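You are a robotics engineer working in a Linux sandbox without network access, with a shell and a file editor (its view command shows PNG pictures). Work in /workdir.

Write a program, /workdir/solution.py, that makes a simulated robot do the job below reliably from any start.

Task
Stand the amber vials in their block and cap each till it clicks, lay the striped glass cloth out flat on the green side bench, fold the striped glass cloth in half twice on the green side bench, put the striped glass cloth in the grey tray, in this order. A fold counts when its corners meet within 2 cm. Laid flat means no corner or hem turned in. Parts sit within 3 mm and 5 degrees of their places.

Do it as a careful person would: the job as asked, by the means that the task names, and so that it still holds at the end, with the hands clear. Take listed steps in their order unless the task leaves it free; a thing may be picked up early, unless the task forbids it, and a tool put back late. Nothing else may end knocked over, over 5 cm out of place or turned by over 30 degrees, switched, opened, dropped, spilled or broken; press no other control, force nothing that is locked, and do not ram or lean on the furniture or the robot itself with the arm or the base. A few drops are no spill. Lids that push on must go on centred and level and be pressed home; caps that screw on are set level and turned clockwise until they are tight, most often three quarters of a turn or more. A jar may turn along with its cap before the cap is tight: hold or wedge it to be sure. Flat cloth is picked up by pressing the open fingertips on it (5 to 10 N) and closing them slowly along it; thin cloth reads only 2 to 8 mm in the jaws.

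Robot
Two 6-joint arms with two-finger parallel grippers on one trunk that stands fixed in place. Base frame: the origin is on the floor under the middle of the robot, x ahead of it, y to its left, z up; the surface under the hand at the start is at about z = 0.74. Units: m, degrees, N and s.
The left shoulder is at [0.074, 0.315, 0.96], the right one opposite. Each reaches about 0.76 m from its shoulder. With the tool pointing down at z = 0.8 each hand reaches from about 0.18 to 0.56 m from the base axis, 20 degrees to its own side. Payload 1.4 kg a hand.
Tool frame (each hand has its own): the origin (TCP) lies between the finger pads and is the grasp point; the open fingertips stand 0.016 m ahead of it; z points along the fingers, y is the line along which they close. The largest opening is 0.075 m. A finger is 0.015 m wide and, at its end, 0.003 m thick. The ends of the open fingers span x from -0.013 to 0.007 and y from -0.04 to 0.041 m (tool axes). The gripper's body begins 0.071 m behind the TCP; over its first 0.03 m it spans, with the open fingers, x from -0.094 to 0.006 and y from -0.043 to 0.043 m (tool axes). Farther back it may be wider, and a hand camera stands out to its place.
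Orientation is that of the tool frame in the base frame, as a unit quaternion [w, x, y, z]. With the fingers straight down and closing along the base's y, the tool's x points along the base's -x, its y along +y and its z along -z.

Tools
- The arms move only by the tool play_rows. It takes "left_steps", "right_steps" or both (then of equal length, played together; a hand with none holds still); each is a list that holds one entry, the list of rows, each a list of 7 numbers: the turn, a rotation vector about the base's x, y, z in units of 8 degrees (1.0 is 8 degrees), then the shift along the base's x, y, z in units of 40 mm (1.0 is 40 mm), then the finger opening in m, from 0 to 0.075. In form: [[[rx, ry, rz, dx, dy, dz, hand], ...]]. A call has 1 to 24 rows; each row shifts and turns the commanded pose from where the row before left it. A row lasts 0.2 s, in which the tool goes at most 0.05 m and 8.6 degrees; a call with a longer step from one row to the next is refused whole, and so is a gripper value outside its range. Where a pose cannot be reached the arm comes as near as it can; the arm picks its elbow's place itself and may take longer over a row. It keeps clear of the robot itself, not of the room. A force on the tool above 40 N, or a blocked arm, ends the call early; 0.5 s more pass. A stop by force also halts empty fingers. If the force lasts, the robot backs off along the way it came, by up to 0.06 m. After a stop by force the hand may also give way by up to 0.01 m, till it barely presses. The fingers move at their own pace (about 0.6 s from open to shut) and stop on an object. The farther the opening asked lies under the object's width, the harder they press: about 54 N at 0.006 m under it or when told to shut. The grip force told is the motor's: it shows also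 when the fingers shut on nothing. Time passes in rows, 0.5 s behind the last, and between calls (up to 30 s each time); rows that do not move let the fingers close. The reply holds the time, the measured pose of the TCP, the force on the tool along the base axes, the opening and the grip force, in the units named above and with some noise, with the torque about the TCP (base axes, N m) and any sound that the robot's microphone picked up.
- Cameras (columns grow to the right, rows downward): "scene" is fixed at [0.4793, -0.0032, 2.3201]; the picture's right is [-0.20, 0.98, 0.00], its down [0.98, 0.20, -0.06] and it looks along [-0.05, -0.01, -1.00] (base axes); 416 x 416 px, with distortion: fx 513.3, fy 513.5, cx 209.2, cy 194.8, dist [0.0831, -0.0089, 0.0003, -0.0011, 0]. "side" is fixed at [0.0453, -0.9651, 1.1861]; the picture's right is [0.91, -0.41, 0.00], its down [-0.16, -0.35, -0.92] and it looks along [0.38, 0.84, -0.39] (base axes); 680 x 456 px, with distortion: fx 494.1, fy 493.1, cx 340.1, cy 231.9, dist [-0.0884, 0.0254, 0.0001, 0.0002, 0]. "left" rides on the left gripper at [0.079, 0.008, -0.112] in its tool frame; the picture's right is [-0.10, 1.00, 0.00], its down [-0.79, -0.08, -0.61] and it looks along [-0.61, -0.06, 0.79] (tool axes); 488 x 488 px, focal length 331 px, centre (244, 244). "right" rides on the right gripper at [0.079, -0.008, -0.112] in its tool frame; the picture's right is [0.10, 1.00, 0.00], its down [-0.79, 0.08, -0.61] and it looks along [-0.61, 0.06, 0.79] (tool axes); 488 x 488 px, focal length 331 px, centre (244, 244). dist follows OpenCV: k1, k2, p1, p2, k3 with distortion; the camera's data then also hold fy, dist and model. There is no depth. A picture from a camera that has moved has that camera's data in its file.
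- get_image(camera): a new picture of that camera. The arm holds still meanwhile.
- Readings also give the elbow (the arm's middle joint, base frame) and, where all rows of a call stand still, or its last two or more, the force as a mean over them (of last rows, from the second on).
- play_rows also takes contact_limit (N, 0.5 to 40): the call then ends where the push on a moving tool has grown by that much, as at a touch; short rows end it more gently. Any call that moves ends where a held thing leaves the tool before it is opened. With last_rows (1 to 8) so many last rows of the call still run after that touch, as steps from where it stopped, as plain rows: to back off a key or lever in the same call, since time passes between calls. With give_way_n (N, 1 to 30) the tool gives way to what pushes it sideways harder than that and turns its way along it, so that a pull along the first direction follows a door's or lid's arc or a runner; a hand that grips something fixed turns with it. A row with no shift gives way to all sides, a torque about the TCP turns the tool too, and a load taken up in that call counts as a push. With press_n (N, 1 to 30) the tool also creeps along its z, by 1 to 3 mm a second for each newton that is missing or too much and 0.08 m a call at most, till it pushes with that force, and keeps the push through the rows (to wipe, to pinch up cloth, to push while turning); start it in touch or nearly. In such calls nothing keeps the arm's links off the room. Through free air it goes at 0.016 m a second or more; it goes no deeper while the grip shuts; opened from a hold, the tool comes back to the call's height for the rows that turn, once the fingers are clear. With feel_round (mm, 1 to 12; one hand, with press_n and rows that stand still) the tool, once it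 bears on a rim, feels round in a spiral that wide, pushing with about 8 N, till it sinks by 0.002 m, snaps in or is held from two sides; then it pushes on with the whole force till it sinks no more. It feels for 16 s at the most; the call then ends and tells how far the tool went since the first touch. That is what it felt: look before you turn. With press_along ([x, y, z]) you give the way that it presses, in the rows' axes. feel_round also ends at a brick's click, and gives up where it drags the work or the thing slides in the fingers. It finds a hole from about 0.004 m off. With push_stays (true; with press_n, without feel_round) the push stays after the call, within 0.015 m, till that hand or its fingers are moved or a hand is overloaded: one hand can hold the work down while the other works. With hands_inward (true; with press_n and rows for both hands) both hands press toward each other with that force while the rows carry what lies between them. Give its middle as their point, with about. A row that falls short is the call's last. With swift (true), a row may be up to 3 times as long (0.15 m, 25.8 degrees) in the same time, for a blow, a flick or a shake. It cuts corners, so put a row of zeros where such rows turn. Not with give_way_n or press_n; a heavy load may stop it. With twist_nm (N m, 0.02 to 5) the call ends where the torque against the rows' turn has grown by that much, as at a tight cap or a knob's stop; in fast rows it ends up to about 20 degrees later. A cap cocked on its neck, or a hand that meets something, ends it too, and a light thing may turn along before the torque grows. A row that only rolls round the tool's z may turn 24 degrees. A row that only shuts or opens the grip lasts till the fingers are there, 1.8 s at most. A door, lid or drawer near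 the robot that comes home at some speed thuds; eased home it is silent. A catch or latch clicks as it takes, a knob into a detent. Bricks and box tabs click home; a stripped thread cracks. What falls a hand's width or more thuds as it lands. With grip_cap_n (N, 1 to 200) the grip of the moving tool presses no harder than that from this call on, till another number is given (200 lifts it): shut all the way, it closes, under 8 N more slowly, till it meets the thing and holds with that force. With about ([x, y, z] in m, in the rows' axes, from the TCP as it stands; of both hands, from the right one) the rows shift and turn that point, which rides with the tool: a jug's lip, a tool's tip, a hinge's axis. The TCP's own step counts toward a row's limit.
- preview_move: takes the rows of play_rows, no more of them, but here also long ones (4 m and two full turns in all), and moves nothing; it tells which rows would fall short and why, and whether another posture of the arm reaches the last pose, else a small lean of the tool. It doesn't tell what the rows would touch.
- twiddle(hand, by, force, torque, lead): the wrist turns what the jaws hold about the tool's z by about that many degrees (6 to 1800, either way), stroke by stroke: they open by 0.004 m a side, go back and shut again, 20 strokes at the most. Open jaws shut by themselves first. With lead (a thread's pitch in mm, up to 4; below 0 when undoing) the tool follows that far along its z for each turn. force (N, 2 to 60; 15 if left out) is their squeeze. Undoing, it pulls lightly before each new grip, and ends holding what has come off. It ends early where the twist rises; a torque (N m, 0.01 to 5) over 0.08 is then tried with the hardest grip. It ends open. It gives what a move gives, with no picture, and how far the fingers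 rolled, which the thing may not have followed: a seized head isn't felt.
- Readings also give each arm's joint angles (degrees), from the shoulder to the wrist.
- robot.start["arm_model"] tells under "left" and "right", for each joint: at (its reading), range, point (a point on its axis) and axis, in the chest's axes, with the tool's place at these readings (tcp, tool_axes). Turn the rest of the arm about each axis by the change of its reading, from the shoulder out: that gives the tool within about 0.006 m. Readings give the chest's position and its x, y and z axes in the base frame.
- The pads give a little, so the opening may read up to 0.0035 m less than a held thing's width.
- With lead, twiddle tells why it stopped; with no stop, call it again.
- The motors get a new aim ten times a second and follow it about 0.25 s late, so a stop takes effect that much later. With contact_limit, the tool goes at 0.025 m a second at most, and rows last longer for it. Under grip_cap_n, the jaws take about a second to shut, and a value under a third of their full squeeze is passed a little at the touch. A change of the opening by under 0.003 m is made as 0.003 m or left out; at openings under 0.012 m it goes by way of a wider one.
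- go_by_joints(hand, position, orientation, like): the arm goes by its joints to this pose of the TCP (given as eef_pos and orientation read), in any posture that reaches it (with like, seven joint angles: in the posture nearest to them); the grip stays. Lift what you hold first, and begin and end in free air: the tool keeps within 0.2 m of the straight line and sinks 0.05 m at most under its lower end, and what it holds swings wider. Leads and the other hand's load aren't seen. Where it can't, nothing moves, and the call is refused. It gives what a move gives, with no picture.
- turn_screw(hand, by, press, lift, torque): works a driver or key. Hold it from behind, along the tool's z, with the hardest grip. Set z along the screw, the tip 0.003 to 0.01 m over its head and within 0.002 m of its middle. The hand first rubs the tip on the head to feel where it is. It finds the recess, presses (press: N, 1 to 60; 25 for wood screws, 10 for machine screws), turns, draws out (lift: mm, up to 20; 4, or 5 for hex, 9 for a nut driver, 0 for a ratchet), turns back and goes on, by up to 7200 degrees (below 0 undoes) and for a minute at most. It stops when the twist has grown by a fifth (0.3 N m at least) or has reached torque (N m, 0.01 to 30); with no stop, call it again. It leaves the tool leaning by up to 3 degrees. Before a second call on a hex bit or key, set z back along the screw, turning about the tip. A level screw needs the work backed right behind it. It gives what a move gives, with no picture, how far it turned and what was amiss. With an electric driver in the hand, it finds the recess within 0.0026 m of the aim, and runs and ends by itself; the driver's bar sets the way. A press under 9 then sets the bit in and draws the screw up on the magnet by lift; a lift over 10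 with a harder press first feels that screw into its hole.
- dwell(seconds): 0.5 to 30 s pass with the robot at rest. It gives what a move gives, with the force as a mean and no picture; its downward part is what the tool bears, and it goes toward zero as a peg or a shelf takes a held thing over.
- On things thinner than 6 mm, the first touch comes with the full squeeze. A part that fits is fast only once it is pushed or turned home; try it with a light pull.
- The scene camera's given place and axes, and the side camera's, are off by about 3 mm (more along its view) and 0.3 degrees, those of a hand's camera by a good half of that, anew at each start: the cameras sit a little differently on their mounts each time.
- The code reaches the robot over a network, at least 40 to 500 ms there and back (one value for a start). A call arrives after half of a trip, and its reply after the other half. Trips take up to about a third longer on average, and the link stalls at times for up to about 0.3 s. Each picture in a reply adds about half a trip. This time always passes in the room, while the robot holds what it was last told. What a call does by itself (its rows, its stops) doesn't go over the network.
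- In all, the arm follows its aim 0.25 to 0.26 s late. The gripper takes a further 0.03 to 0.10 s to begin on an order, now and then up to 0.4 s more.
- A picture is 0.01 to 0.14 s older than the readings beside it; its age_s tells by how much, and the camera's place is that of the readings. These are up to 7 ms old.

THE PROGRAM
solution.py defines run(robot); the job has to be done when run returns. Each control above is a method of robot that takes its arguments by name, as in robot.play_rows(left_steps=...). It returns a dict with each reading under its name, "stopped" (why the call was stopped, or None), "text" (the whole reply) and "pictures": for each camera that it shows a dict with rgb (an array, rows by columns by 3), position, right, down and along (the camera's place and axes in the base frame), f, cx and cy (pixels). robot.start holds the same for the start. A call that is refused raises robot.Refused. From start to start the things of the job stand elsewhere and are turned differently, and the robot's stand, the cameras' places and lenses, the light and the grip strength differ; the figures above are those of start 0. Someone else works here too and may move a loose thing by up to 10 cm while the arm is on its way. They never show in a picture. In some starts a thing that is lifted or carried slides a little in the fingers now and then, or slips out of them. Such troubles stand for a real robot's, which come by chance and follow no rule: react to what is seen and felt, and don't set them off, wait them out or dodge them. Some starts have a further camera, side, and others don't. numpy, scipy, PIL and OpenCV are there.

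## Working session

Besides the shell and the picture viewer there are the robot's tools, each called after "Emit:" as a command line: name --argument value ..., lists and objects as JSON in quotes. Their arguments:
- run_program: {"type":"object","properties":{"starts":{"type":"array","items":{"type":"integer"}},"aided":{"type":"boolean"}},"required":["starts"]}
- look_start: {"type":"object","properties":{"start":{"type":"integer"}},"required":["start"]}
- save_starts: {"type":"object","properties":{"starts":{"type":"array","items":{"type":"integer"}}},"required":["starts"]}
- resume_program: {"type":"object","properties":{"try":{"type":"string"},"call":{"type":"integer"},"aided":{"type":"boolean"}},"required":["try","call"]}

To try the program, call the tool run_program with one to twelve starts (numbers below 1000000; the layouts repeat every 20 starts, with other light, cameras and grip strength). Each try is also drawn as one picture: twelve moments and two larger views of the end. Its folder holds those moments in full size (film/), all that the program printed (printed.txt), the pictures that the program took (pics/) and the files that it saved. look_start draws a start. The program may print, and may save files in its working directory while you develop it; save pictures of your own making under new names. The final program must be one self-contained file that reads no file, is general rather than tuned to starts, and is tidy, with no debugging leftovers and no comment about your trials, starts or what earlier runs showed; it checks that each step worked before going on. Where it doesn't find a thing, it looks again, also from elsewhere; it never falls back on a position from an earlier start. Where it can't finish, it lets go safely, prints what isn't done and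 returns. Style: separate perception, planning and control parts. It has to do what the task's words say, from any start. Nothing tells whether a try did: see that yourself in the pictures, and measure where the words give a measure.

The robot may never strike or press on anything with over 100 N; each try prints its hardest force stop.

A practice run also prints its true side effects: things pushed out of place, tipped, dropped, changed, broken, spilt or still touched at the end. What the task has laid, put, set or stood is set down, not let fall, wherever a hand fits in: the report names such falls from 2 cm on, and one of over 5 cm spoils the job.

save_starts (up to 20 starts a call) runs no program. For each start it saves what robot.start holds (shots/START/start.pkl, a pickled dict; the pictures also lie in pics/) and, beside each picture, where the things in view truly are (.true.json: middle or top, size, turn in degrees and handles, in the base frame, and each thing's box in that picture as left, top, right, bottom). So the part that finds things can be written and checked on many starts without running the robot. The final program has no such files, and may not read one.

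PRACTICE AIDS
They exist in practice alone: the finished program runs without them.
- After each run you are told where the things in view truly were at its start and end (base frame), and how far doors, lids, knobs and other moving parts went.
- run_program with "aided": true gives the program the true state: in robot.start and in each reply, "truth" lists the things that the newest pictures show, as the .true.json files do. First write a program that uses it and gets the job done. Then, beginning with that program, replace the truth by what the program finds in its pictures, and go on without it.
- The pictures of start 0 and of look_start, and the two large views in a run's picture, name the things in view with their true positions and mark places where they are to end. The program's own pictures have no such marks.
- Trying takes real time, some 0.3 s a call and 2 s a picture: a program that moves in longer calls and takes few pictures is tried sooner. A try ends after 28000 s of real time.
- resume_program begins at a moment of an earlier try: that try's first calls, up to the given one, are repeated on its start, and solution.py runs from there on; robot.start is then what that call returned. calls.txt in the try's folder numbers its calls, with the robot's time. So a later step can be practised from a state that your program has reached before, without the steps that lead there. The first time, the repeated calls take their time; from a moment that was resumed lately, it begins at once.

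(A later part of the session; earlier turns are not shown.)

```bash
cd /workdir; cat src/e_ucloth.py
```

```text
# =====================================================================================================
# The job: making room for the cloth
# =====================================================================================================


class Mover:
    """Slides the tray or the block along the bench, and back again."""

    def __init__(self, tips, mark, hand):
        self.tips, self.arms, self.model, self.hand = tips, tips.arms, tips.arms.model[hand], hand
        self.mark, self.home = mark, None
        if hand == "right":
            self.name, self.size, self.top = "tray", TRAY_SIZE, TRAY_TOP - 0.01
            self.handle, self.heading, self.width = vec(0, TRAY_SIZE[1] / 2 - 0.003, BENCH_Z + 0.012), 0.0, 0.003
        else:
            self.name, self.size, self.top = "block", BLOCK_SIZE, BLOCK_TOP
            self.handle, self.heading, self.width = vec(0, 0, BENCH_Z + 0.007), -90.0, BLOCK_SIZE[0]

    def rim(self):
        return self.mark.placed(rectangle(self.size, self.top, 0.01, 0.0)[0])

    def fits(self, view):
        view = copy.copy(view)
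        view.clear = view.clear.copy()
        if self.name == "block":
            hide_vials(view, self.mark)
        return self.mark.follow(view, (14, 8, 4, 2)) > 0.5

    def find(self):
        """Looks where it stands now."""
        mark, before = self.mark, self.mark.pose
        for turn in (0, 30, -30):
            pose = gaze(self.model, at_height(before, self.top), 0.2 + 0.8 * max(self.size), turn, 0, 130)
            if pose is None:
                continue
            self.tips.go({self.hand: pose})
            view = self.arms.picture(self.hand)
            for start in (before, None):
                mark.pose = find_box(view, self.size, self.top, np.degrees(before[2]) + np.arange(-90, 90, 5))[1] if start is None else start
                if mark.pose is not None and self.fits(view):
                    note(self.name, mark.pose, turn, start is None)
                    return
        mark.pose = before
        raise Trouble("the %s was not found" % self.name)

    def slide(self, goal):
        arms, hand, wide = self.arms, self.hand, min(self.width + 0.027, OPEN)
        share, poses = plan_slide(self.model, self.mark, self.handle, self.heading, goal)
        if poses is None:
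            raise Trouble("the %s is out of reach" % self.name)
        self.tips.go({hand: (poses[0][0] + 0.035 * UP, poses[0][1])}, wide)
        arms.settle(hand, within=0.002)
        stopped = arms.move(hand, *poses[0], speed=0.04)
        if not stopped and arms.pose(hand)[0][2] < poses[0][0][2] + 0.008:
            arms.send({hand: [(*arms.told[hand], opening) for opening in (*np.linspace(wide, self.width, 4), 0, 0)]})
            note("  rim", arms.opening(hand))
            if arms.opening(hand) > max(self.width - 0.005, 0.0005):
                arms.through([{hand: pose} for pose in poses[1:]], speed=0.06)
            arms.relax(hand)
            arms.hold({hand: wide}, rows=2)
        arms.move(hand, *moved(self.model, arms.goal[hand], 0.07 * UP), speed=0.08)
        self.mark.pose = self.mark.pose + share * (goal - self.mark.pose)

    def bring(self, goal):
        self.home = self.mark.pose if self.home is None else self.home
        for slack in (1.0, 1.0, 1.0, 1.3, 1.6, 2.0):
            if norm((self.mark.pose - goal) / (0.015, 0.012, 0.08)) < slack:
                return
            if slack < 2:
                self.slide(goal)
                self.find()
        raise Trouble("the %s could not be moved" % self.name)

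    def put_back(self):
        if self.home is not None:
            self.find()
            self.bring(self.home)


# =====================================================================================================
# The job: the cloth
# =====================================================================================================

class ClothWork:
    """Spreads the cloth, folds it twice and puts it in the tray."""

    STEPS = ("lay the cloth flat", "fold the cloth once", "fold the cloth twice", "put the cloth in the tray")
    TIME_ALLOWED = 1800.0

    def __init__(self, place):
        self.arms, self.survey, self.models = place.arms, place.survey, place.models
        self.tips = Fingertips(self.arms)
        self.tray, self.block = Mover(self.tips, self.survey.tray, "right"), Mover(self.tips, self.survey.block, "left")
        self.edge = self.survey.bench.pose[0]
        self.centre = vec(max(self.edge + 0.025, 0.28) + CLOTH_WIDTH / 2, max(self.survey.ends[0] + 0.51, 0.02), BENCH_Z)
        self.crease = vec(max(self.edge + 0.03, 0.3), 0.1, BENCH_Z)
        self.began, self.done, self.trailed = self.arms.reading["t"], dict.fromkeys(self.STEPS, False), 0
        self.doubled = False

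    def spot(self, ahead=0.0, left=0.0, height=0.0):
        """A point measured from the middle of the cloth's place."""
        return self.centre + (ahead, left, height)

    def make_room(self):
        """Slides the block and the tray out of the cloth's place."""
        tray, block, ends = self.survey.tray, self.survey.block, self.survey.ends
        self.tips.park(*HANDS)
        if self.block.home is None and self.block.rim()[:, 1].min() < 0.5:
            self.block.find()
            yaw = -np.radians(nearest_heading(self.models["left"], block.pose, -90))
            self.block.bring(vec(0.59, min(ends[1] - 0.07, 0.43), yaw))
            self.tips.park("left")
        self.tray.find()
        goal = vec(max(self.edge + 0.18, 0.44), max(self.centre[1] - 0.47, ends[0] + 0.105), 0)
        if self.tray.rim()[:, 1].max() > goal[1] + TRAY_SIZE[1] / 2 + 0.01 or norm((tray.pose - goal) / (0.05, 0.1, 0.3)) > 1:
            self.tray.bring(goal)

    def room(self):
        posts = [(x, y, 0.026, VIAL_TOP) for x, y, _ in self.survey.block.placed(hole_centres())]
        return Room(posts + [(x, y, 0.004, TRAY_TOP) for x, y, _ in self.tray.rim()], self.survey)

    def nearer_hand(self, point):
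        return min(HANDS, key=lambda hand: self.models[hand].distance(point))

    def views(self, targets, rest=1):
        """Pictures from above of {hand: point}."""
        poses = {h: gaze(self.models[h], p, 0.42, -self.models[h].radial(p), 0, 110) for h, p in targets.items()}
        poses = {hand: pose for hand, pose in poses.items() if pose is not None}
        if poses:
            self.tips.go(poses)
            self.arms.hold(dict.fromkeys(poses, OPEN), rows=rest)
        return [self.arms.picture(hand) for hand in poses]

    def look(self, hand=None):
        """Maps the cloth, looking on where its outline runs out of sight or where it is not found.

        Both hands look over the cloth's place; the left one alone over the folded cloth, the right one alone into the tray."""
        if hand is None:
            stations = [{h: self.spot(ahead, 0.17 * SIDE[h]) for h in HANDS} for ahead in (-0.11, 0.09)]
        else:
            self.tips.park(other(hand))
            middle = self.crease + 0.075 * AHEAD if hand == "left" else at_height(self.survey.tray.pose, BENCH_Z)
            stations = [{hand: middle + way * (0.14 if hand == "left" else 0.06) * LEFT} for way in (1, -1)]
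        views = self.views(stations[0], 7) + self.views(stations[1], 1 if hand is None else 3)
        elsewhere = [at_height(self.survey.tray.pose, BENCH_Z), self.spot(0, 0.45), self.spot(-0.22), self.spot(0.25)]
        for _ in range(6):
            seen = ClothMap(views, self.survey)
            if not seen.found() or self.survey.tray.covers(seen.outline, TRAY_SIZE, 0.015).sum() > 25:
                seen = ClothMap(views, self.survey, in_tray=True)
            unseen = seen.unseen_rim() if seen.found() else []
            if seen.found() and len(unseen) < 8 or not seen.found() and not elsewhere:
                break
            target = unseen[len(unseen) // 2] if seen.found() else elsewhere.pop(0)
            hand = self.nearer_hand(target)
            self.tips.park(other(hand))
            views += self.views({hand: target}, 4)
        show(seen, "look", views)
        if not seen.found():
            raise Trouble("the cloth was not found")
        quad = Quad(seen); tell_quad(quad)
        return quad

    # ----- spreading -----

    def lay(self, paths, speed=0.2):
        """Takes the hanging cloth to the start of the paths, lets it come to rest and lays it."""
        self.tips.carry({h: shifted(path[0], 0.01 * UP) for h, path in paths.items()}, speed=0.12)
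        self.arms.hold(dict.fromkeys(paths, 0.0), rows=4)
        self.tips.carry(*[dict(zip(paths, places)) for places in zip(*paths.values())][1:], speed=speed)

    def trail(self, hand, heading, low):
        """Lets the cloth hang from one hand and draws it along, slowly sinking, so that its lowest tip trails on the bench."""
        tips, path = self.tips, plan_trail(self.models[hand], SIDE[hand], heading, self.edge, low)
        tips.park(other(hand))
        lifted = vec(*at_height(tips.tip(hand), max(tips.tip(hand)[2], BENCH_Z + 0.3)), tips.angles[hand][0], 0, 0)
        tips.carry({hand: lifted}, {hand: shifted(path[0], 0.15 * unit(at_height(path[-1] - path[0], 0)) + 0.035 * UP)})
        self.lay({hand: path}, 0.16)
        return path[-1][:3], unit(at_height(path[-1] - path[0], 0))

    def find_tail(self, hand, held, way):
        """The hindmost tip of the cloth that trails from the other hand, or None."""
        target = at_height(held, BENCH_Z) - 0.26 * way
        for _ in range(3):
            views = self.views({hand: target}, 6)
            seen = ClothMap(views, self.survey); show(seen, "tail", views)
            if not seen.found():
                return None
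            tip = min(seen.tips, key=lambda tip: tip.point @ way - 0.03 * tip.is_corner())
            if norm(tip.point - target) < 0.11:
                return tip
            target = tip.point
        return None

    def take_tail(self, hand, heading, low):
        """Trails the cloth from the other hand till its lowest corner lies open, and pinches that. Tells the heading to hold it with."""
        for least_match, held_with in ((0.4, heading), (-np.inf, 0.0), (-np.inf, heading), (-np.inf, 0.0)):
            tip = self.find_tail(hand, *self.trail(other(hand), held_with, low))
            note("  tail", low, tip and (np.round(tip.point * 1e3), round(tip.match, 2)))
            if tip is not None and tip.match > least_match:
                taken_with = self.take_tip(hand, tip, tip.inward)
                if taken_with is not None:
                    return taken_with
        raise Trouble("the trailing corner was not caught")

    def take_tip(self, hand, tip, way):
        """Pinches a tip while the other hand holds on. Tells the heading that turns this way toward that hand, or None."""
        turn = wrap(-90 * SIDE[hand] - bearing(way))
        place = plan_pinch(self.models[hand], self.room(), tip.point + 0.028 * tip.inward, bearing(tip.inward), turn)[1]
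        return place[3] + turn if attempt(self.tips.pinch, {hand: place}, 0.045, recover=partial(self.tips.release, hand)) else None

    def take_upper_hem(self, headings):
        """From the two ends of the laid diagonal, changes one hand over to the far end of the long hem that lies on top.

        Tells the headings to hold that hem with, or None if the corner was not caught."""
        tips, holder = self.tips, ClothMap([self.arms.picture("scene")], self.survey).upper_hem_holder()
        hand, held = other(holder), at_height(tips.tip(holder), BENCH_Z)
        note("  keep", holder)
        tips.release(hand)
        for _ in range(2):
            views = self.views({hand: held + 0.42 * direction(-57 * SIDE[holder])}, 6)
            seen = ClothMap(views, self.survey); show(seen, "apex", views)
            corner = seen.end_of_upper_hem(held)
            note("  apex", corner and (np.round(corner.point * 1e3), round(corner.match, 2)))
            taken_with = None if corner is None else self.take_tip(hand, corner, corner.long)
            if taken_with is not None:
                return {hand: taken_with, holder: headings[holder] - 40 * SIDE[holder]}
        tips.release(holder)
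        return None

    def hang(self, grasp, places, wide):
        """Pinches the cloth, passes it from hand to hand by its lowest tip till two opposite corners are held, and lays it."""
        tips, (holder,) = self.tips, places
        headings, by_corner = {holder: places[holder][3] + grasp.turn(holder)}, grasp.tips[holder].match > 0.35
        tips.park(other(holder))
        tips.pinch(places, wide + 0.005)
        for passes_left in (2, 1, 0):
            headings[other(holder)] = self.take_tail(other(holder), headings[holder], 0.42 if by_corner else 0.34)
            apart = self.stretch(0.42, headings)
            if apart > 0.515 or not passes_left:
                break
            tips.carry(self.pair(self.spot(-0.03, 0, 0.5), 0.24, headings))
            tips.release(holder)
            holder, by_corner = other(holder), True
        self.lay_down(self.pair(self.spot(0.02 - CLOTH_WIDTH / 2, -0.02), apart, headings), -AHEAD, 0.31 if apart < 0.47 else 0.26)
        headings = self.take_upper_hem(headings)
        if headings is not None:
            self.lay_by_hem(headings, -1, 0.045)

    def pair(self, centre, apart, headings, tilt=0.0):
        return {h: turned(self.models[h], centre + SIDE[h] * apart / 2 * LEFT, headings[h], tilt) for h in HANDS}

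    def stretch(self, height, headings):
        """Lifts the cloth with both hands and parts them until it is taut. Tells how far apart they then are."""
        tips, centre, apart = self.tips, self.spot(-0.03, 0, height), max(self.tips.apart() - 0.025, 0.23)
        tips.carry(self.pair(centre, apart, headings))
        while tips.apart() > apart - 0.014 and apart < 0.6:
            apart += 0.025
            tips.carry(self.pair(centre, apart, headings))
        note("  taut %.3f %.3f" % (apart, tips.apart()))
        return tips.apart()

    def lay_down(self, ends, way, top, speed=0.2, lean=0.0):
        """Lays what hangs from the hands, with as long a run as the arms and the bench allow."""
        farthest = min(0.76, self.edge + BENCH_DEPTH - 0.05)
        for run in np.arange(top + 0.17, 0.1, -0.015):
            paths = {h: plan_lay(end, way, top, run, lean) for h, end in ends.items()}
            if all(0.21 < path[0][0] < farthest and reachable(self.models[h], [shifted(path[0], 0.01 * UP)] + path)
                   for h, path in paths.items()):
                break
        note("  lay", way[0], "top %.3f run %.3f" % (top, run))
        self.lay(paths, speed)

    def spread_by(self, grasp, places, wide, side):
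        self.tips.pinch(places, wide)
        self.lay_by_hem({h: places[h][3] + grasp.turn(h) for h in HANDS}, side, wide)

    def lay_by_hem(self, headings, side, wide):
        """Stretches the long hem that is held, and lays the cloth so that it trails beyond it (side 1) or before it (-1)."""
        tips = self.tips
        tips.carry({h: shifted(tips.place(h), 0.06 * UP + 0.008 * unit(tips.tip(other(h)) - tips.tip(h))) for h in HANDS})
        apart = self.stretch(0.36, headings)
        self.lay_down(self.pair(self.spot(side * (0.02 - CLOTH_WIDTH / 2)), apart + 0.012, headings), -side * AHEAD, 0.31)
        tips.smooth_out(HANDS, wide)
        self.trailed = side

    def smooth_corner(self, corner, outward):
        """Strokes a corner outward, as nearly along its diagonal as the hand can."""
        hand = self.nearer_hand(corner)
        self.tips.park(other(hand))
        for turn in (0, 12, -12, 25, -25):
            stroke = Stroke(self.models[hand], self.room(), corner - 0.01 * outward, direction(bearing(outward) + turn))
            if stroke.place is not None:
                return self.tips.stroke(hand, stroke, 0.004, 7, 4, 0.016)
        raise Trouble("the corner is out of reach")

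    def spread(self):
        """Works on the cloth until it lies flat, or until time is up and it at least lies open."""
        plan, self.doubled = SpreadPlan(self.models, self.doubled), False
        while True:
            quad = self.look()
            if plan.is_done(quad) or self.lateness() > 1 and quad.is_open():
                return quad
            corner = plan.corner_to_stroke(quad)
            if corner is not None:
                vary("iron", np.round(corner[0], 3))
                self.attempt(self.smooth_corner, *corner)
                continue
            choice = plan.choose(quad, self.room())
            if choice is None or self.lateness() > 1.15:
                raise Trouble("the cloth could not be laid flat")
            (grasp, places), self.trailed = choice, 0
            vary("flip" if plan.side_to_lay(grasp) != grasp.side else "edge" if grasp.side else "hang", grasp)
            step = partial(self.spread_by, side=plan.side_to_lay(grasp)) if grasp.side else self.hang
            if self.attempt(step, grasp, places, plan.wide):
                plan.worked(grasp, self.trailed)
            else:
                plan.failed(grasp)
            if quad.seen.in_tray:
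                self.attempt(self.make_room)

    # ----- folding and putting away -----

    def fold_lengthwise(self, quad, tried):
        """Lifts the cloth by the middles of its short hems and lays it down doubled, the crease toward the robot."""
        tips, wide, middles = self.tips, 0.05, {h: quad.hem_middle(SIDE[h]) for h in HANDS}
        places = {h: bench_place(self.models[h], point + 0.02 * inward, bearing(inward)) for h, (point, inward) in middles.items()}
        note("  midline", [np.round(middles[h][0][:2] * 1e3).tolist() for h in HANDS])
        tips.pinch(places, wide)
        hang, apart = (CLOTH_WIDTH - wide) / 2, norm((places["left"] - places["right"])[:3]) + 0.004
        ends = self.pair(self.crease, apart, {h: -90 * SIDE[h] for h in HANDS}, PINCH_TILT)
        tips.carry({h: shifted(tips.place(h), (hang + 0.02) * UP) for h in HANDS}, speed=0.1)
        truth("turned", None)
        self.lay_down(ends, -AHEAD, hang + 0.008, 0.12, 22.0)
        tips.release(*HANDS)

    def fold_across(self, quad, tried):
        """Nips the right end of the doubled cloth and lays it on the left end, looking on the way where that has got to.

        A nip that is not as thick as two flat layers is put down again."""
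        tips, hand, ahead = self.tips, "left", 0.006 if tried % 2 == 0 else -0.004
        (edge, inward), (hem, back) = quad.end(-1, ahead), quad.end(1, ahead)
        nip = Nip(self.models[hand], edge, inward, 0.038, 0.0025)
        tips.pinch({hand: nip.place}, nip.wide, 13.0, nip.sweep)
        start = shifted(nip.place, nip.sweep)
        if not 0.0033 - 0.0001 * tried < self.arms.opening(hand) < 0.0068 + 0.0004 * tried:
            return tips.rub({hand: shifted(start, -0.008 * inward)}, 0.0, nip.wide, 5.0, -nip.sweep)
        end = vec(*(hem + (nip.depth - 0.019) * back), bearing(-back) - 90, start[4], 0)
        note("  nip", np.round(edge * 1e3), np.round(hem * 1e3), np.round(start, 3), np.round(end, 3)); mark_places({0: end})
        *path, last = plan_turnover(start, end)
        tips.carry(*[{hand: place} for place in path], speed=0.11)
        self.arms.settle(hand, within=0.002)
        offset = edge_offset(self.arms.picture(hand), hem, back)
        tell("over"); note("  offset %.1f" % (offset * 1e3))
        tips.carry({hand: shifted(last, offset * back + 0.004 * AHEAD)}, speed=0.1)
        self.arms.settle(hand, within=0.002)
        truth("laid", hand); note("  at", np.round((tips.tip(hand) - end[:3]) * 1e3))
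        tips.comb_out(hand, -back)

    def brush(self, quad, tried):
        """Skims outward over the open end of the folded cloth, so that flaps turn over again, and pats its free corners down."""
        hand, outward = "left", unit(quad.ahead + quad.left)
        for ahead in (0.015, 0.03):
            self.tips.skim(hand, *plan_brush(*quad.end(1, ahead)))
        pat = Stroke(self.models[hand], self.room(), quad.corners[3] - 0.008 * outward, outward)
        if pat.place is not None:
            self.tips.stroke(hand, pat, 0.014, 5, 1)

    def stow(self, quad, tried):
        """Brings the tray beside the folded cloth, takes the cloth by its last crease and draws it into the tray."""
        tips, hand, (edge, inward) = self.tips, "right", quad.end(-1)
        tips.park(other(hand))
        self.tray.find()
        self.tray.bring(vec(quad.centre[0], edge[1] - 0.15 - TRAY_SIZE[0] / 2, np.pi / 2))
        tips.scoop(hand, Scoop(self.models[hand], edge, inward))
        path = [{hand: place} for place in plan_stow(self.survey.tray)]
        tips.carry(*path[:2], speed=0.08)
        truth("carried", hand)
        tips.carry(*path[2:], speed=0.08)
        truth("laid", hand)
        tips.release(hand)

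    def is_stowed(self, quad):
        return self.survey.tray.covers(quad.seen.outline, TRAY_SIZE, 0.0).all()

    # ----- the whole -----

    def lateness(self):
        """How much of the time allowed for the cloth has passed."""
        return (self.arms.reading["t"] - self.began) / self.TIME_ALLOWED

    def attempt(self, step, *arguments):
        """Does a step, and lets go safely if it does not work. Tells whether it did."""
        return attempt(step, *arguments, recover=self.recover)

    def repeat(self, step, quad, as_before, tries=3):
        """Does a step and looks at the result, again as long as the cloth lies as before."""
        for tried in range(tries):
            vary(step.__name__, None)
            self.attempt(step, quad, tried)
            quad = self.look("right" if step == self.stow else "left")
            if not as_before(quad):
                break
        return quad

    def is_good(self, quad, times, slack):
        """Whether a fold is good enough to go on with. The less time there is to do it again, the more will do."""
        note("  mismatch %.2f" % quad.mismatch(times))
        return quad.is_folded(times) and quad.mismatch(times) * (1 - self.lateness() ** 4) < slack

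    def work_through(self):
        """One go at all the steps. It ends at the first that did not come out well, and tells whether there was none."""
        self.done.update(dict.fromkeys(self.STEPS, False))
        flat, once, twice, stowed = self.STEPS
        self.attempt(self.make_room)
        quad = self.spread()
        self.done[flat], self.doubled = quad.is_flat(0.55), True
        quad = self.repeat(self.fold_lengthwise, quad, lambda quad: quad.is_flat(0.55))
        if not self.is_good(quad, 1, 1.35):
            return False
        self.done[once] = quad.mismatch(1) < 1.5
        quad = self.repeat(self.fold_across, quad, lambda quad: quad.is_folded(1), 5)
        if quad.is_folded(2):
            note("  mismatch %.2f" % quad.mismatch(2))
            quad = self.repeat(self.brush, quad, lambda quad: False)
        if not self.is_good(quad, 2, 1.3):
            return False
        self.done[twice] = quad.mismatch(2) < 1.5
        quad = self.repeat(self.stow, quad, lambda quad: quad.is_folded(2) and not self.is_stowed(quad))
        self.done[twice] &= quad.mismatch(2) < 2
        self.done[stowed] = self.is_stowed(quad)
        return self.done[stowed] and self.is_good(quad, 2, 2.0)

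    def run(self):
        for _ in range(12):
            vary("cycle", None)
            if self.attempt(self.work_through) or self.lateness() > 1:
                break
        for mover in (self.tray, self.block):
            self.done["put the %s back" % mover.name] = any(self.attempt(self.put_back, mover) for _ in range(2))

    def put_back(self, mover):
        self.tips.park(*HANDS)
        mover.put_back()

    def undone(self):
        return [step for step, is_done in self.done.items() if not is_done]

    def lay_aside(self):
        """Lays down whatever the hands hold of the cloth."""
        tips = self.tips
        holders = [hand for hand in HANDS if tips.holds(hand)]
        if holders and max(tips.tip(hand)[2] for hand in holders) < BENCH_Z + 0.05:
            tips.smooth_out(tips.shut_hands(), 0.05)
        elif len(holders) == 1:
            end, _ = self.trail(holders[0], -90 * SIDE[holders[0]], 0.34)
            tips.carry({holders[0]: vec(*at_height(end, BENCH_Z + 0.012), *tips.angles[holders[0]])})
        elif holders:
            tips.carry(*[self.pair(self.spot(ahead, 0, height), max(tips.apart() - 0.02, 0.24), dict.fromkeys(HANDS, 0.0))
                         for ahead, height in ((-0.07, 0.35), (0.1, 0.015))])

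    def recover(self):
        """After a step that did not work: lays down what is held, and frees the hands."""
        if self.tips.apart() < 0.26:
            self.tips.part()
        attempt(self.lay_aside)
        if self.tips.shut_hands():
            self.tips.release(*self.tips.shut_hands())
```

```bash
cd /workdir; cat src/d_ucloth.py; cat src/c_uplan.py | sed -n 150,340p
```

```text
class Fingertips:
    """Pinches cloth, carries it and lets it go."""

    def __init__(self, arms):
        self.arms, self.angles = arms, {hand: np.zeros(3) for hand in HANDS}

    def place(self, hand):
        p, R = self.arms.goal[hand]
        return vec(*(p + R @ TIP), *self.angles[hand])

    def tip(self, hand):
        p, R = self.arms.pose(hand)
        return p + R @ TIP

    def apart(self):
        return norm(self.tip("left") - self.tip("right"))

    def holds(self, hand):
        return self.arms.jaws[hand] == 0 and self.arms.opening(hand) > 0.0002

    def shut_hands(self):
        return [hand for hand in HANDS if self.arms.jaws[hand] == 0]

    def through(self, stations, speed):
        stopped = self.arms.through(stations, speed=speed)
        if stopped:
            raise Trouble("the hands were stopped: " + stopped)

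    def go(self, poses, jaws=OPEN):
        """Takes empty hands to {hand: pose}, well above all that is on the bench."""
        arms, height = self.arms, BENCH_Z + 0.12

        def high(hand, pose):
            return pose if pose[0][2] > height - 0.01 else moved(arms.model[hand], pose, (height - pose[0][2]) * UP)

        stations = [{h: high(h, arms.goal[h]) for h in poses if arms.goal[h][0][2] <= height - 0.01},
                    {h: (*high(h, pose), jaws) for h, pose in poses.items()},
                    {h: pose for h, pose in poses.items() if pose[0][2] <= height - 0.01}]
        self.through([station for station in stations if station], 0.22)

    def park(self, *hands):
        self.go({hand: lookout(self.arms.model[hand], 45, 45) for hand in hands})

    def carry(self, *stops, speed=0.15):
        """Moves hands that hold the cloth through stops, each {hand: place}."""
        arms, hands = self.arms, list(stops[0])
        places = {h: np.array([self.place(h)] + [stop[h] for stop in stops]) for h in hands}
        steps = [np.diff(places[h], axis=0) for h in hands]
        seconds = np.max([np.maximum(np.linalg.norm(s[:, :3], axis=1) / speed, np.linalg.norm(s[:, 3:], axis=1) / 35)
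                          for s in steps], axis=0)
        counts = np.maximum(np.ceil(seconds / ROW_TIME), 1).astype(int)
        poses = {h: plan_carry(arms.model[h], arms.goal[h], places[h], counts) for h in hands}
        if any(track is None for track in poses.values()):
            note(places)
            raise Trouble("a place is out of reach")
        self.angles.update({h: places[h][-1, 3:] for h in hands})
        stopped = arms.follow({h: [(p, R, 0.0) for p, R in poses[h]] for h in hands})
        if stopped:
            raise Trouble("the hands were stopped: " + stopped)
        if not all(map(self.holds, hands)):
            raise Trouble("the cloth slipped out of the fingers")

    def over(self, places, height):
        """The poses at this height over {hand: place}."""
        poses = {h: exact_pose(place) for h, place in places.items()}
        return {h: (p + height * UP, R) if height < 0.021 else moved(self.arms.model[h], (p, R), height * UP)
                for h, (p, R) in poses.items()}

    def hover(self, places, wide):
        """Brings the open fingertips close over {hand: place}."""
        self.go(self.over(places, 0.05), wide)
        self.through([self.over(places, 0.015)], 0.1)
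        self.arms.settle(*places, within=0.002)

    def rub(self, places, first, last, newtons, sweep=0 * UP):
        """Presses the fingertips down, slowly changes their opening, and lifts them a little.

        Two hands meanwhile move along the line between them, so that they neither pull nor push the cloth there."""
        arms, drift = self.arms, dict.fromkeys(places, sweep)
        for hand in places if len(places) > 1 else ():
            way = unit((places[other(hand)] - places[hand])[:3])
            drift[hand] = (first - last) / 2 * abs(direction(places[hand][3] + 90) @ way) * way
        done = 0.0
        for _ in range(3):
            poses = self.over({h: shifted(place, done * drift[h]) for h, place in places.items()}, -0.001)
            stopped = arms.through([{h: (*pose, first + done * (last - first)) for h, pose in poses.items()}], speed=0.04)
            stopped = stopped or arms.push({h: -newtons * UP for h in places}, rows=2)
            note("  pressed", *[(h[0], np.round((self.tip(h) - places[h][:3]) * 1e3), np.round(places[h][3:5]), float(arms.force(h)[2])) for h in places])
            parts = np.r_[np.linspace(done, 1, int((1 - done) * max(abs(last - first), norm(sweep)) / 0.007) + 2)[1:], 1, 1, 1, 1]
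            stopped = stopped or arms.send({h: [(arms.told[h][0] + (s - done) * drift[h], arms.told[h][1], first + s * (last - first))
                                                for s in parts] for h in places})
            if not stopped or "held thing" not in stopped:
                break
            done = max(np.clip((arms.opening(h) - first) / (last - first), 0, 1) for h in places)
            done = 1.0 if done > 0.75 else done
        if stopped:
            arms.hold(dict.fromkeys(places, last), rows=4)
        self.through([self.over({h: shifted(place, drift[h]) for h, place in places.items()}, 0.02)], 0.06)
        self.angles.update({h: place[3:] for h, place in places.items()})

    def pinch(self, places, wide, newtons=8.0, sweep=0 * UP):
        if any(place is None for place in places.values()):
            raise Trouble("the cloth is out of reach")
        mark_places(places)
        self.hover(places, wide)
        self.rub(places, wide, 0.0, newtons, sweep)
        note("  lifted", *[(h[0], self.arms.opening(h)) for h in places])
        if not all(map(self.holds, places)):
            raise Trouble("the fingers did not catch the cloth")

    def stroke(self, hand, stroke, height, newtons, rows=3, closure=0.0):
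        """Skims outward at this height and presses the fingertips down at the end."""
        arms, place = self.arms, {hand: stroke.place}
        before = {hand: shifted(stroke.place, -stroke.RUN_UP * stroke.way)}
        mark_places(place)
        self.hover(before, stroke.WIDE)
        self.through([self.over(before, height)], 0.04)
        arms.settle(hand, within=0.0015)
        low = self.tip(hand)[2]
        self.through([self.over(place, height)], 0.04)
        high = self.tip(hand)[2]
        self.through([self.over(place, 0.0)], 0.04)
        arms.push({hand: -newtons * UP}, rows=2)
        note("  skim %.1f %.1f" % (1e3 * (low - BENCH_Z), 1e3 * (high - BENCH_Z)), np.round((self.tip(hand) - stroke.place[:3]) * 1e3), np.round(stroke.place[3:5]))
        openings = [stroke.WIDE - share * closure for share in (0.5, *[1] * rows, 0.5, 0, 0)]
        arms.send({hand: [(*arms.told[hand], opening) for opening in openings]})
        self.through([self.over(place, 0.02)], 0.06)

    def skim(self, hand, first, last):
        """Moves the open fingertips from one place to another, just over the cloth."""
        self.hover({hand: first}, OPEN)
        self.through([self.over({hand: first}, 0.0)], 0.04)
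        self.arms.settle(hand, within=0.0015)
        note("  skim", np.round((self.tip(hand) - first[:3]) * 1e3))
        self.through([self.over({hand: last}, 0.0)], 0.06)
        note("  skim", np.round((self.tip(hand) - last[:3]) * 1e3))
        self.through([self.over({hand: last}, 0.05)], 0.1)

    def scoop(self, hand, scoop):
        """Slides one fingertip along the bench under a crease, and shuts the other on it."""
        arms, place, wide = self.arms, scoop.place, scoop.WIDE
        if place is None:
            raise Trouble("the cloth is out of reach")
        before = {hand: shifted(place, -scoop.RUN_UP * scoop.inward)}
        self.hover(before, wide)
        self.through([self.over(before, 0.001)], 0.04)
        arms.push({hand: -3 * UP}, rows=2)
        p, R = arms.told[hand]
        track = [(p + s * scoop.RUN_UP * scoop.inward, R, wide) for s in (0.25, 0.5, 0.75, 1, 1)]
        track += [(track[-1][0] - s * scoop.half + max(2 * s - 1, 0) * 0.005 * scoop.inward, R, (1 - s) * wide) for s in (0.15, 0.3, 0.45, 0.6, 0.8, 1, 1, 1, 1)]
        if arms.send({hand: track}):
            arms.hold({hand: 0.0}, rows=4)
        self.through([self.over({hand: shifted(place, -scoop.half)}, 0.02)], 0.06)
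        self.angles[hand] = place[3:]
        note("  lifted", arms.opening(hand))
        if not self.holds(hand):
            raise Trouble("the fingers did not catch the cloth")

    def smooth_out(self, hands, wide):
        """Lets go of cloth that is held just over the bench, and draws out the pleat that the pinch made."""
        places = {h: bench_place(self.arms.model[h], at_height(self.place(h), BENCH_Z), *self.angles[h][:2]) for h in hands}
        if any(place is None for place in places.values()):
            return self.release(*hands)
        self.through([self.over(places, 0.008)], 0.06)
        self.rub(places, 0.0, wide, 5.0)

    def part(self):
        """Moves each hand out to its own side, away from the other."""
        for hand in HANDS:
            p, R = self.arms.told[hand]
            self.arms.send({hand: [(p + 0.045 * SIDE[hand] * LEFT + 0.01 * UP, R, self.arms.jaws[hand])]})
            self.arms.relax(hand)

    def comb_out(self, hand, way):
        """Lets go by raising the upper finger and draws the fingers out low, so that the cloth's edge falls that way."""
        arms, (p, R), wide = self.arms, self.arms.goal[hand], 0.016
        p = p + 0.006 * np.sign(R[2, 1]) * R[:, 1]
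        arms.move(hand, p, R, wide, speed=0.05)
        arms.move(hand, p + 0.045 * way, R, wide, speed=0.06)
        arms.move(hand, *moved(arms.model[hand], (p + 0.045 * way, R), 0.04 * UP), speed=0.1)

    def release(self, *hands):
        """Opens the fingers and draws them back."""
        arms = self.arms
        arms.send({h: [(*arms.told[h], opening) for opening in (0.008, 0.016, 0.025)] for h in hands})
        arms.through([{h: moved(arms.model[h], arms.goal[h], 0.02 * UP - 0.035 * arms.goal[h][1][:, 2]) for h in hands}], speed=0.1)
            poses = [exact_pose(vec(*mark.placed(handle, (*step, 0)), np.degrees(step[2]) + turn, tilt, 0)) for step in steps]
            if min(model.margin(p + z * UP, R) for p, R in poses for z in (0, 0.07)) > 3:
                return share, poses
    return 0.0, None


def plan_turnover(start, end):
    """Places for carrying an end of the cloth over onto the other end, the fingers coming to point back at the crease."""
    return [start + share * (end - start) + (0, 0, height, 0, 0, -roll) for share, height, roll in
            ((0.25, 0.076, 25), (0.5, 0.12, 60), (0.72, 0.1, 85), (0.92, 0.045, 62), (1, 0.011, 55))]


def plan_brush(edge, inward):
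    """The first and the last place for skimming over an end of the cloth, the fingers side by side and their tips leading."""
    return [vec(*at_height(edge + depth * inward, BENCH_Z + 0.013), bearing(inward), -10, 0) for depth in (0.085, -0.02)]


def plan_trail(model, side, heading, edge, low):
    """Places for drawing hanging cloth to the hand's own side, on a gentle slope down to this height and then a little lower."""
    end = vec(max(edge + 0.3, 0.53), 0.31 * side, BENCH_Z)
    for back in np.arange(0.22, -0.1, -0.02):
        way = end - vec(max(edge + 0.06, 0.3), -back * side, BENCH_Z)
        path = [turned(model, end - rest * unit(way) + height * UP, heading) for rest, height in
                ((norm(way), 0.585), (norm(way) - 0.04, 0.585), (0.08, low), (0, low - 0.1))]
        if reachable(model, [shifted(path[0], 0.02 * UP)] + path):
            break
    return path


def plan_stow(tray):
    """Places for drawing the folded cloth by its crease over the tray's rim and along its floor."""
    return [vec(*tray.placed((along, -0.004, BENCH_Z + height)), np.degrees(tray.pose[2]) - 90, 0, roll) for along, height, roll in
            ((0.24, 0.08, 42), (0.1, 0.08, 42), (-0.06, 0.04, 32), (-0.11, 0.018, 25))]


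def plan_lay(end, way, top, run, lean=0.0):
    """Places for laying what hangs from this height, as the fingertips go so far along the way to the end.

    The path is shallowest where the cloth touches down, so that its hem trails and does not curl under."""
    roll = lean * np.sign(np.cross(way, direction(end[3]))[2])
    return [shifted(end, height * UP - back * way) + (0, 0, 0, 0, 0, share * roll) for back, height, share in
            ((run, top, 0), (0.55 * run + 0.014, 0.64 * top + 0.01, 0), (0.03, 0.027, 0.9), (0, 0.008 + 0.0002 * lean, 1))]


def exact_pose(place):
    R = tool_axes(*place[3:])
    return place[:3] - R @ TIP, R


def arm_gap(models, places):
    """The least distance between the two arms with the fingertips at these places or close over them."""
    gaps = []
    for height in (0.0, 0.06):
        left, right = (models[h].balls(*exact_pose(shifted(places[h], height * UP))) for h in HANDS)
        gaps.append((np.linalg.norm(left[:, None, :3] - right[:, :3], axis=2) - left[:, 3:] - right[:, 3]).min())
    return min(gaps)


# =====================================================================================================
# Planning: where to take the cloth next in order to spread it
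# =====================================================================================================

class Grasp:
    """Tips of the cloth to be pinched, {hand: tip}. For a long edge, side is 1 if the cloth lies beyond it, else -1."""

    def __init__(self, merit, tips, side=0):
        self.merit, self.tips, self.side = merit, tips, side

    def turn(self, hand):
        """How far the hand must turn, after the pinch, for the cloth to hang untwisted toward the other hand."""
        tip = self.tips[hand]
        across = self.tips[other(hand)].point - tip.point if self.side else tip.inward
        return wrap(-90 * SIDE[hand] - bearing(tip.long if self.side and tip.is_corner() and tip.long @ across > 0 else across))


def tip_pairs(seen):
    return [dict(left=a, right=b) for a in seen.tips for b in seen.tips if a.point[1] - b.point[1] > 0.2]


def edge_grasps(seen):
    """The long edges that show: by two like corners, or by a corner and the tip toward which its hem runs."""
    for tips in tip_pairs(seen):
        corner, end = sorted(tips.values(), key=lambda tip: -tip.match)
        way, length = unit(end.point - corner.point), norm(end.point - corner.point)
        if not corner.is_corner() or not 0.28 < length < 0.505:
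            continue
        across = np.cross(unit(tips["left"].point - tips["right"].point), UP)
        side = np.sign((corner.short - corner.long * (corner.short @ way)) @ across)
        hem = max(seen.shows_hem(corner.point, end.point, side * across),
                  seen.shows_hem(corner.point, corner.point + 0.33 * corner.long, corner.short) - 0.2)
        askew = np.degrees(np.arccos(np.clip(corner.long @ way, -1, 1)))
        if end.is_corner() and end.red_hem == corner.red_hem and end.long @ way < 0 and askew < 60 and hem > 0.1:
            yield Grasp(0.4 + corner.match + 3 * end.match + hem / 2 - 5 * min(abs(length - CLOTH_LENGTH), 0.05), tips, side)
        elif end.match < 0.8 and askew < 25 and hem > 0.4 and length > 0.34:
            yield Grasp(corner.match + hem - 5 * abs(length - CLOTH_LENGTH) - askew / 50, tips, side)


def single_grasps(seen, models):
    """Single tips: corners first, then those that stick out far."""
    middle = seen.cells.mean(axis=0)
    return [Grasp(3 * norm(tip.point - middle) + 2 * max(tip.match, 0), {hand: tip})
            for tip in seen.tips for hand in [min(HANDS, key=lambda hand: models[hand].distance(tip.point))]]


def unfolding_grasps(quad):
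    """For a cloth that lies folded, places on its top layer: near the free corners after one fold, in the middle after two."""
    if quad.is_folded(1):
        ways = {hand: unit(-quad.ahead - SIDE[hand] * quad.left) for hand in HANDS}
        return [Grasp(0, {h: Spot(corner + 0.033 * ways[h], ways[h]) for h, corner in zip(HANDS, quad.corners[[3, 2]])}, -1)]
    if quad.is_folded(2) and not quad.seen.in_tray:
        return [Grasp(0, {hand: Spot(quad.centre, SIDE[hand] * -LEFT)}) for hand in HANDS]
    return []


def handy_grasps(seen, models):
    """Any places along the outline, the better the nearer they are to the middle of a hand's reach."""
    tips = [Tip(seen, number) for number in range(0, len(seen.outline), 30)]
    return [Grasp(-10 * norm(tip.point - models[hand].middle), {hand: tip}) for tip in tips for hand in HANDS]


def trailing_corners(side):
    """Which of a Quad's corners trail freely when the cloth is laid beyond the hands (1) or before them (-1)."""
    return vec(-1, -1, 1, 1) * side > 0


class SpreadPlan:
    """Chooses the grasps that take the cloth from a heap to a diagonal, to a long edge, and by its edges till it lies flat."""

    def __init__(self, models, folded):
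        self.models, self.folded, self.shunned, self.wide = models, folded, [], None
        self.widest, self.stale, self.misses, self.steps, self.open_looks = 0.0, 0, 0, 0, 0
        self.stuck, self.stroked = trailing_corners(0), False

    def is_done(self, quad):
        """Whether the cloth lies flat. The longer it has been worked on, the less sharply its corners need show.

        A corner that is turned in although it has trailed freely counts as stuck."""
        self.open_looks += quad.is_open()
        least_match = np.interp(self.open_looks, (2, 9), (CLEAN_CORNER, 0.55))
        self.stuck &= (quad.matches < least_match) & quad.is_open()
        return quad.is_flat(least_match)

    def corner_to_stroke(self, quad):
        """(point, way out) for a stuck corner of which only the very tip is turned in, once after each laying; else None."""
        if self.stroked or not self.stuck.any() or np.sort(quad.matches)[1] < 0.55:
            return None
        self.stroked = True
        point, outward, short_by = quad.true_corner(int(quad.matches.argmin()))
        return (point, outward) if short_by < 0.016 else None

    def side_to_lay(self, grasp):
        """The side on which the cloth is to trail: as it lay, but turned over if that would leave a corner stuck."""
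        return -grasp.side if (self.stuck & trailing_corners(grasp.side)).any() else grasp.side

    def best_of(self, grasps, room):
        """(grasp, {hand: place}) for the best of the grasps that the hands can make, or None."""
        def worth(grasp):
            return grasp.merit - sum(norm(tip.point - point) < 0.025 for tip in grasp.tips.values() for point in self.shunned) / 2

        best = (-np.inf, None)
        for grasp in sorted(grasps, key=worth, reverse=True)[:8]:
            if worth(grasp) > best[0]:
                plans = {hand: plan_pinch(self.models[hand], room, tip.point + 0.62 * self.wide * tip.inward, bearing(tip.inward),
                                          grasp.turn(hand)) for hand, tip in grasp.tips.items()}
                places, cost = {hand: plan[1] for hand, plan in plans.items()}, sum(plan[0] for plan in plans.values())
                if cost < 25 and (len(places) == 1 or arm_gap(self.models, places) > 0.012) and worth(grasp) - cost / 15 > best[0]:
                    best = (worth(grasp) - cost / 15, (grasp, places))
        return best[1]

    def choose(self, quad, room):
        """(grasp, {hand: place}) for the next step, or None. Sets how wide the fingers are to open."""
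        seen, folded = quad.seen, self.folded and self.steps == self.misses < 2
        self.widest, self.stale = max(self.widest, seen.area), 0 if seen.area > self.widest + 0.04 else self.stale + 1
        self.steps, self.wide = self.steps + 1, 0.036 + 0.006 * self.misses
        choice = self.best_of(unfolding_grasps(quad), room) if folded else None
        if choice is not None:
            return choice
        self.wide = 0.045 + 0.012 * (self.misses % 3)
        edges = [grasp for grasp in edge_grasps(seen) if self.stale < (9 if seen.area > 0.88 else 3 if grasp.merit > 2 else 2)]
        for grasps in (edges, single_grasps(seen, self.models), handy_grasps(seen, self.models)):
            choice = choice or self.best_of(grasps, room)
        return choice

    def worked(self, grasp, trailed):
        if not grasp.side or trailed != grasp.side:
            self.widest, self.stuck = 0.0, trailing_corners(0)
        self.misses, self.shunned, self.stroked = 0, [], False
        self.stuck |= trailing_corners(trailed)

    def failed(self, grasp):
        self.misses, self.shunned = self.misses + 1, self.shunned + [tip.point for tip in grasp.tips.values()]
```

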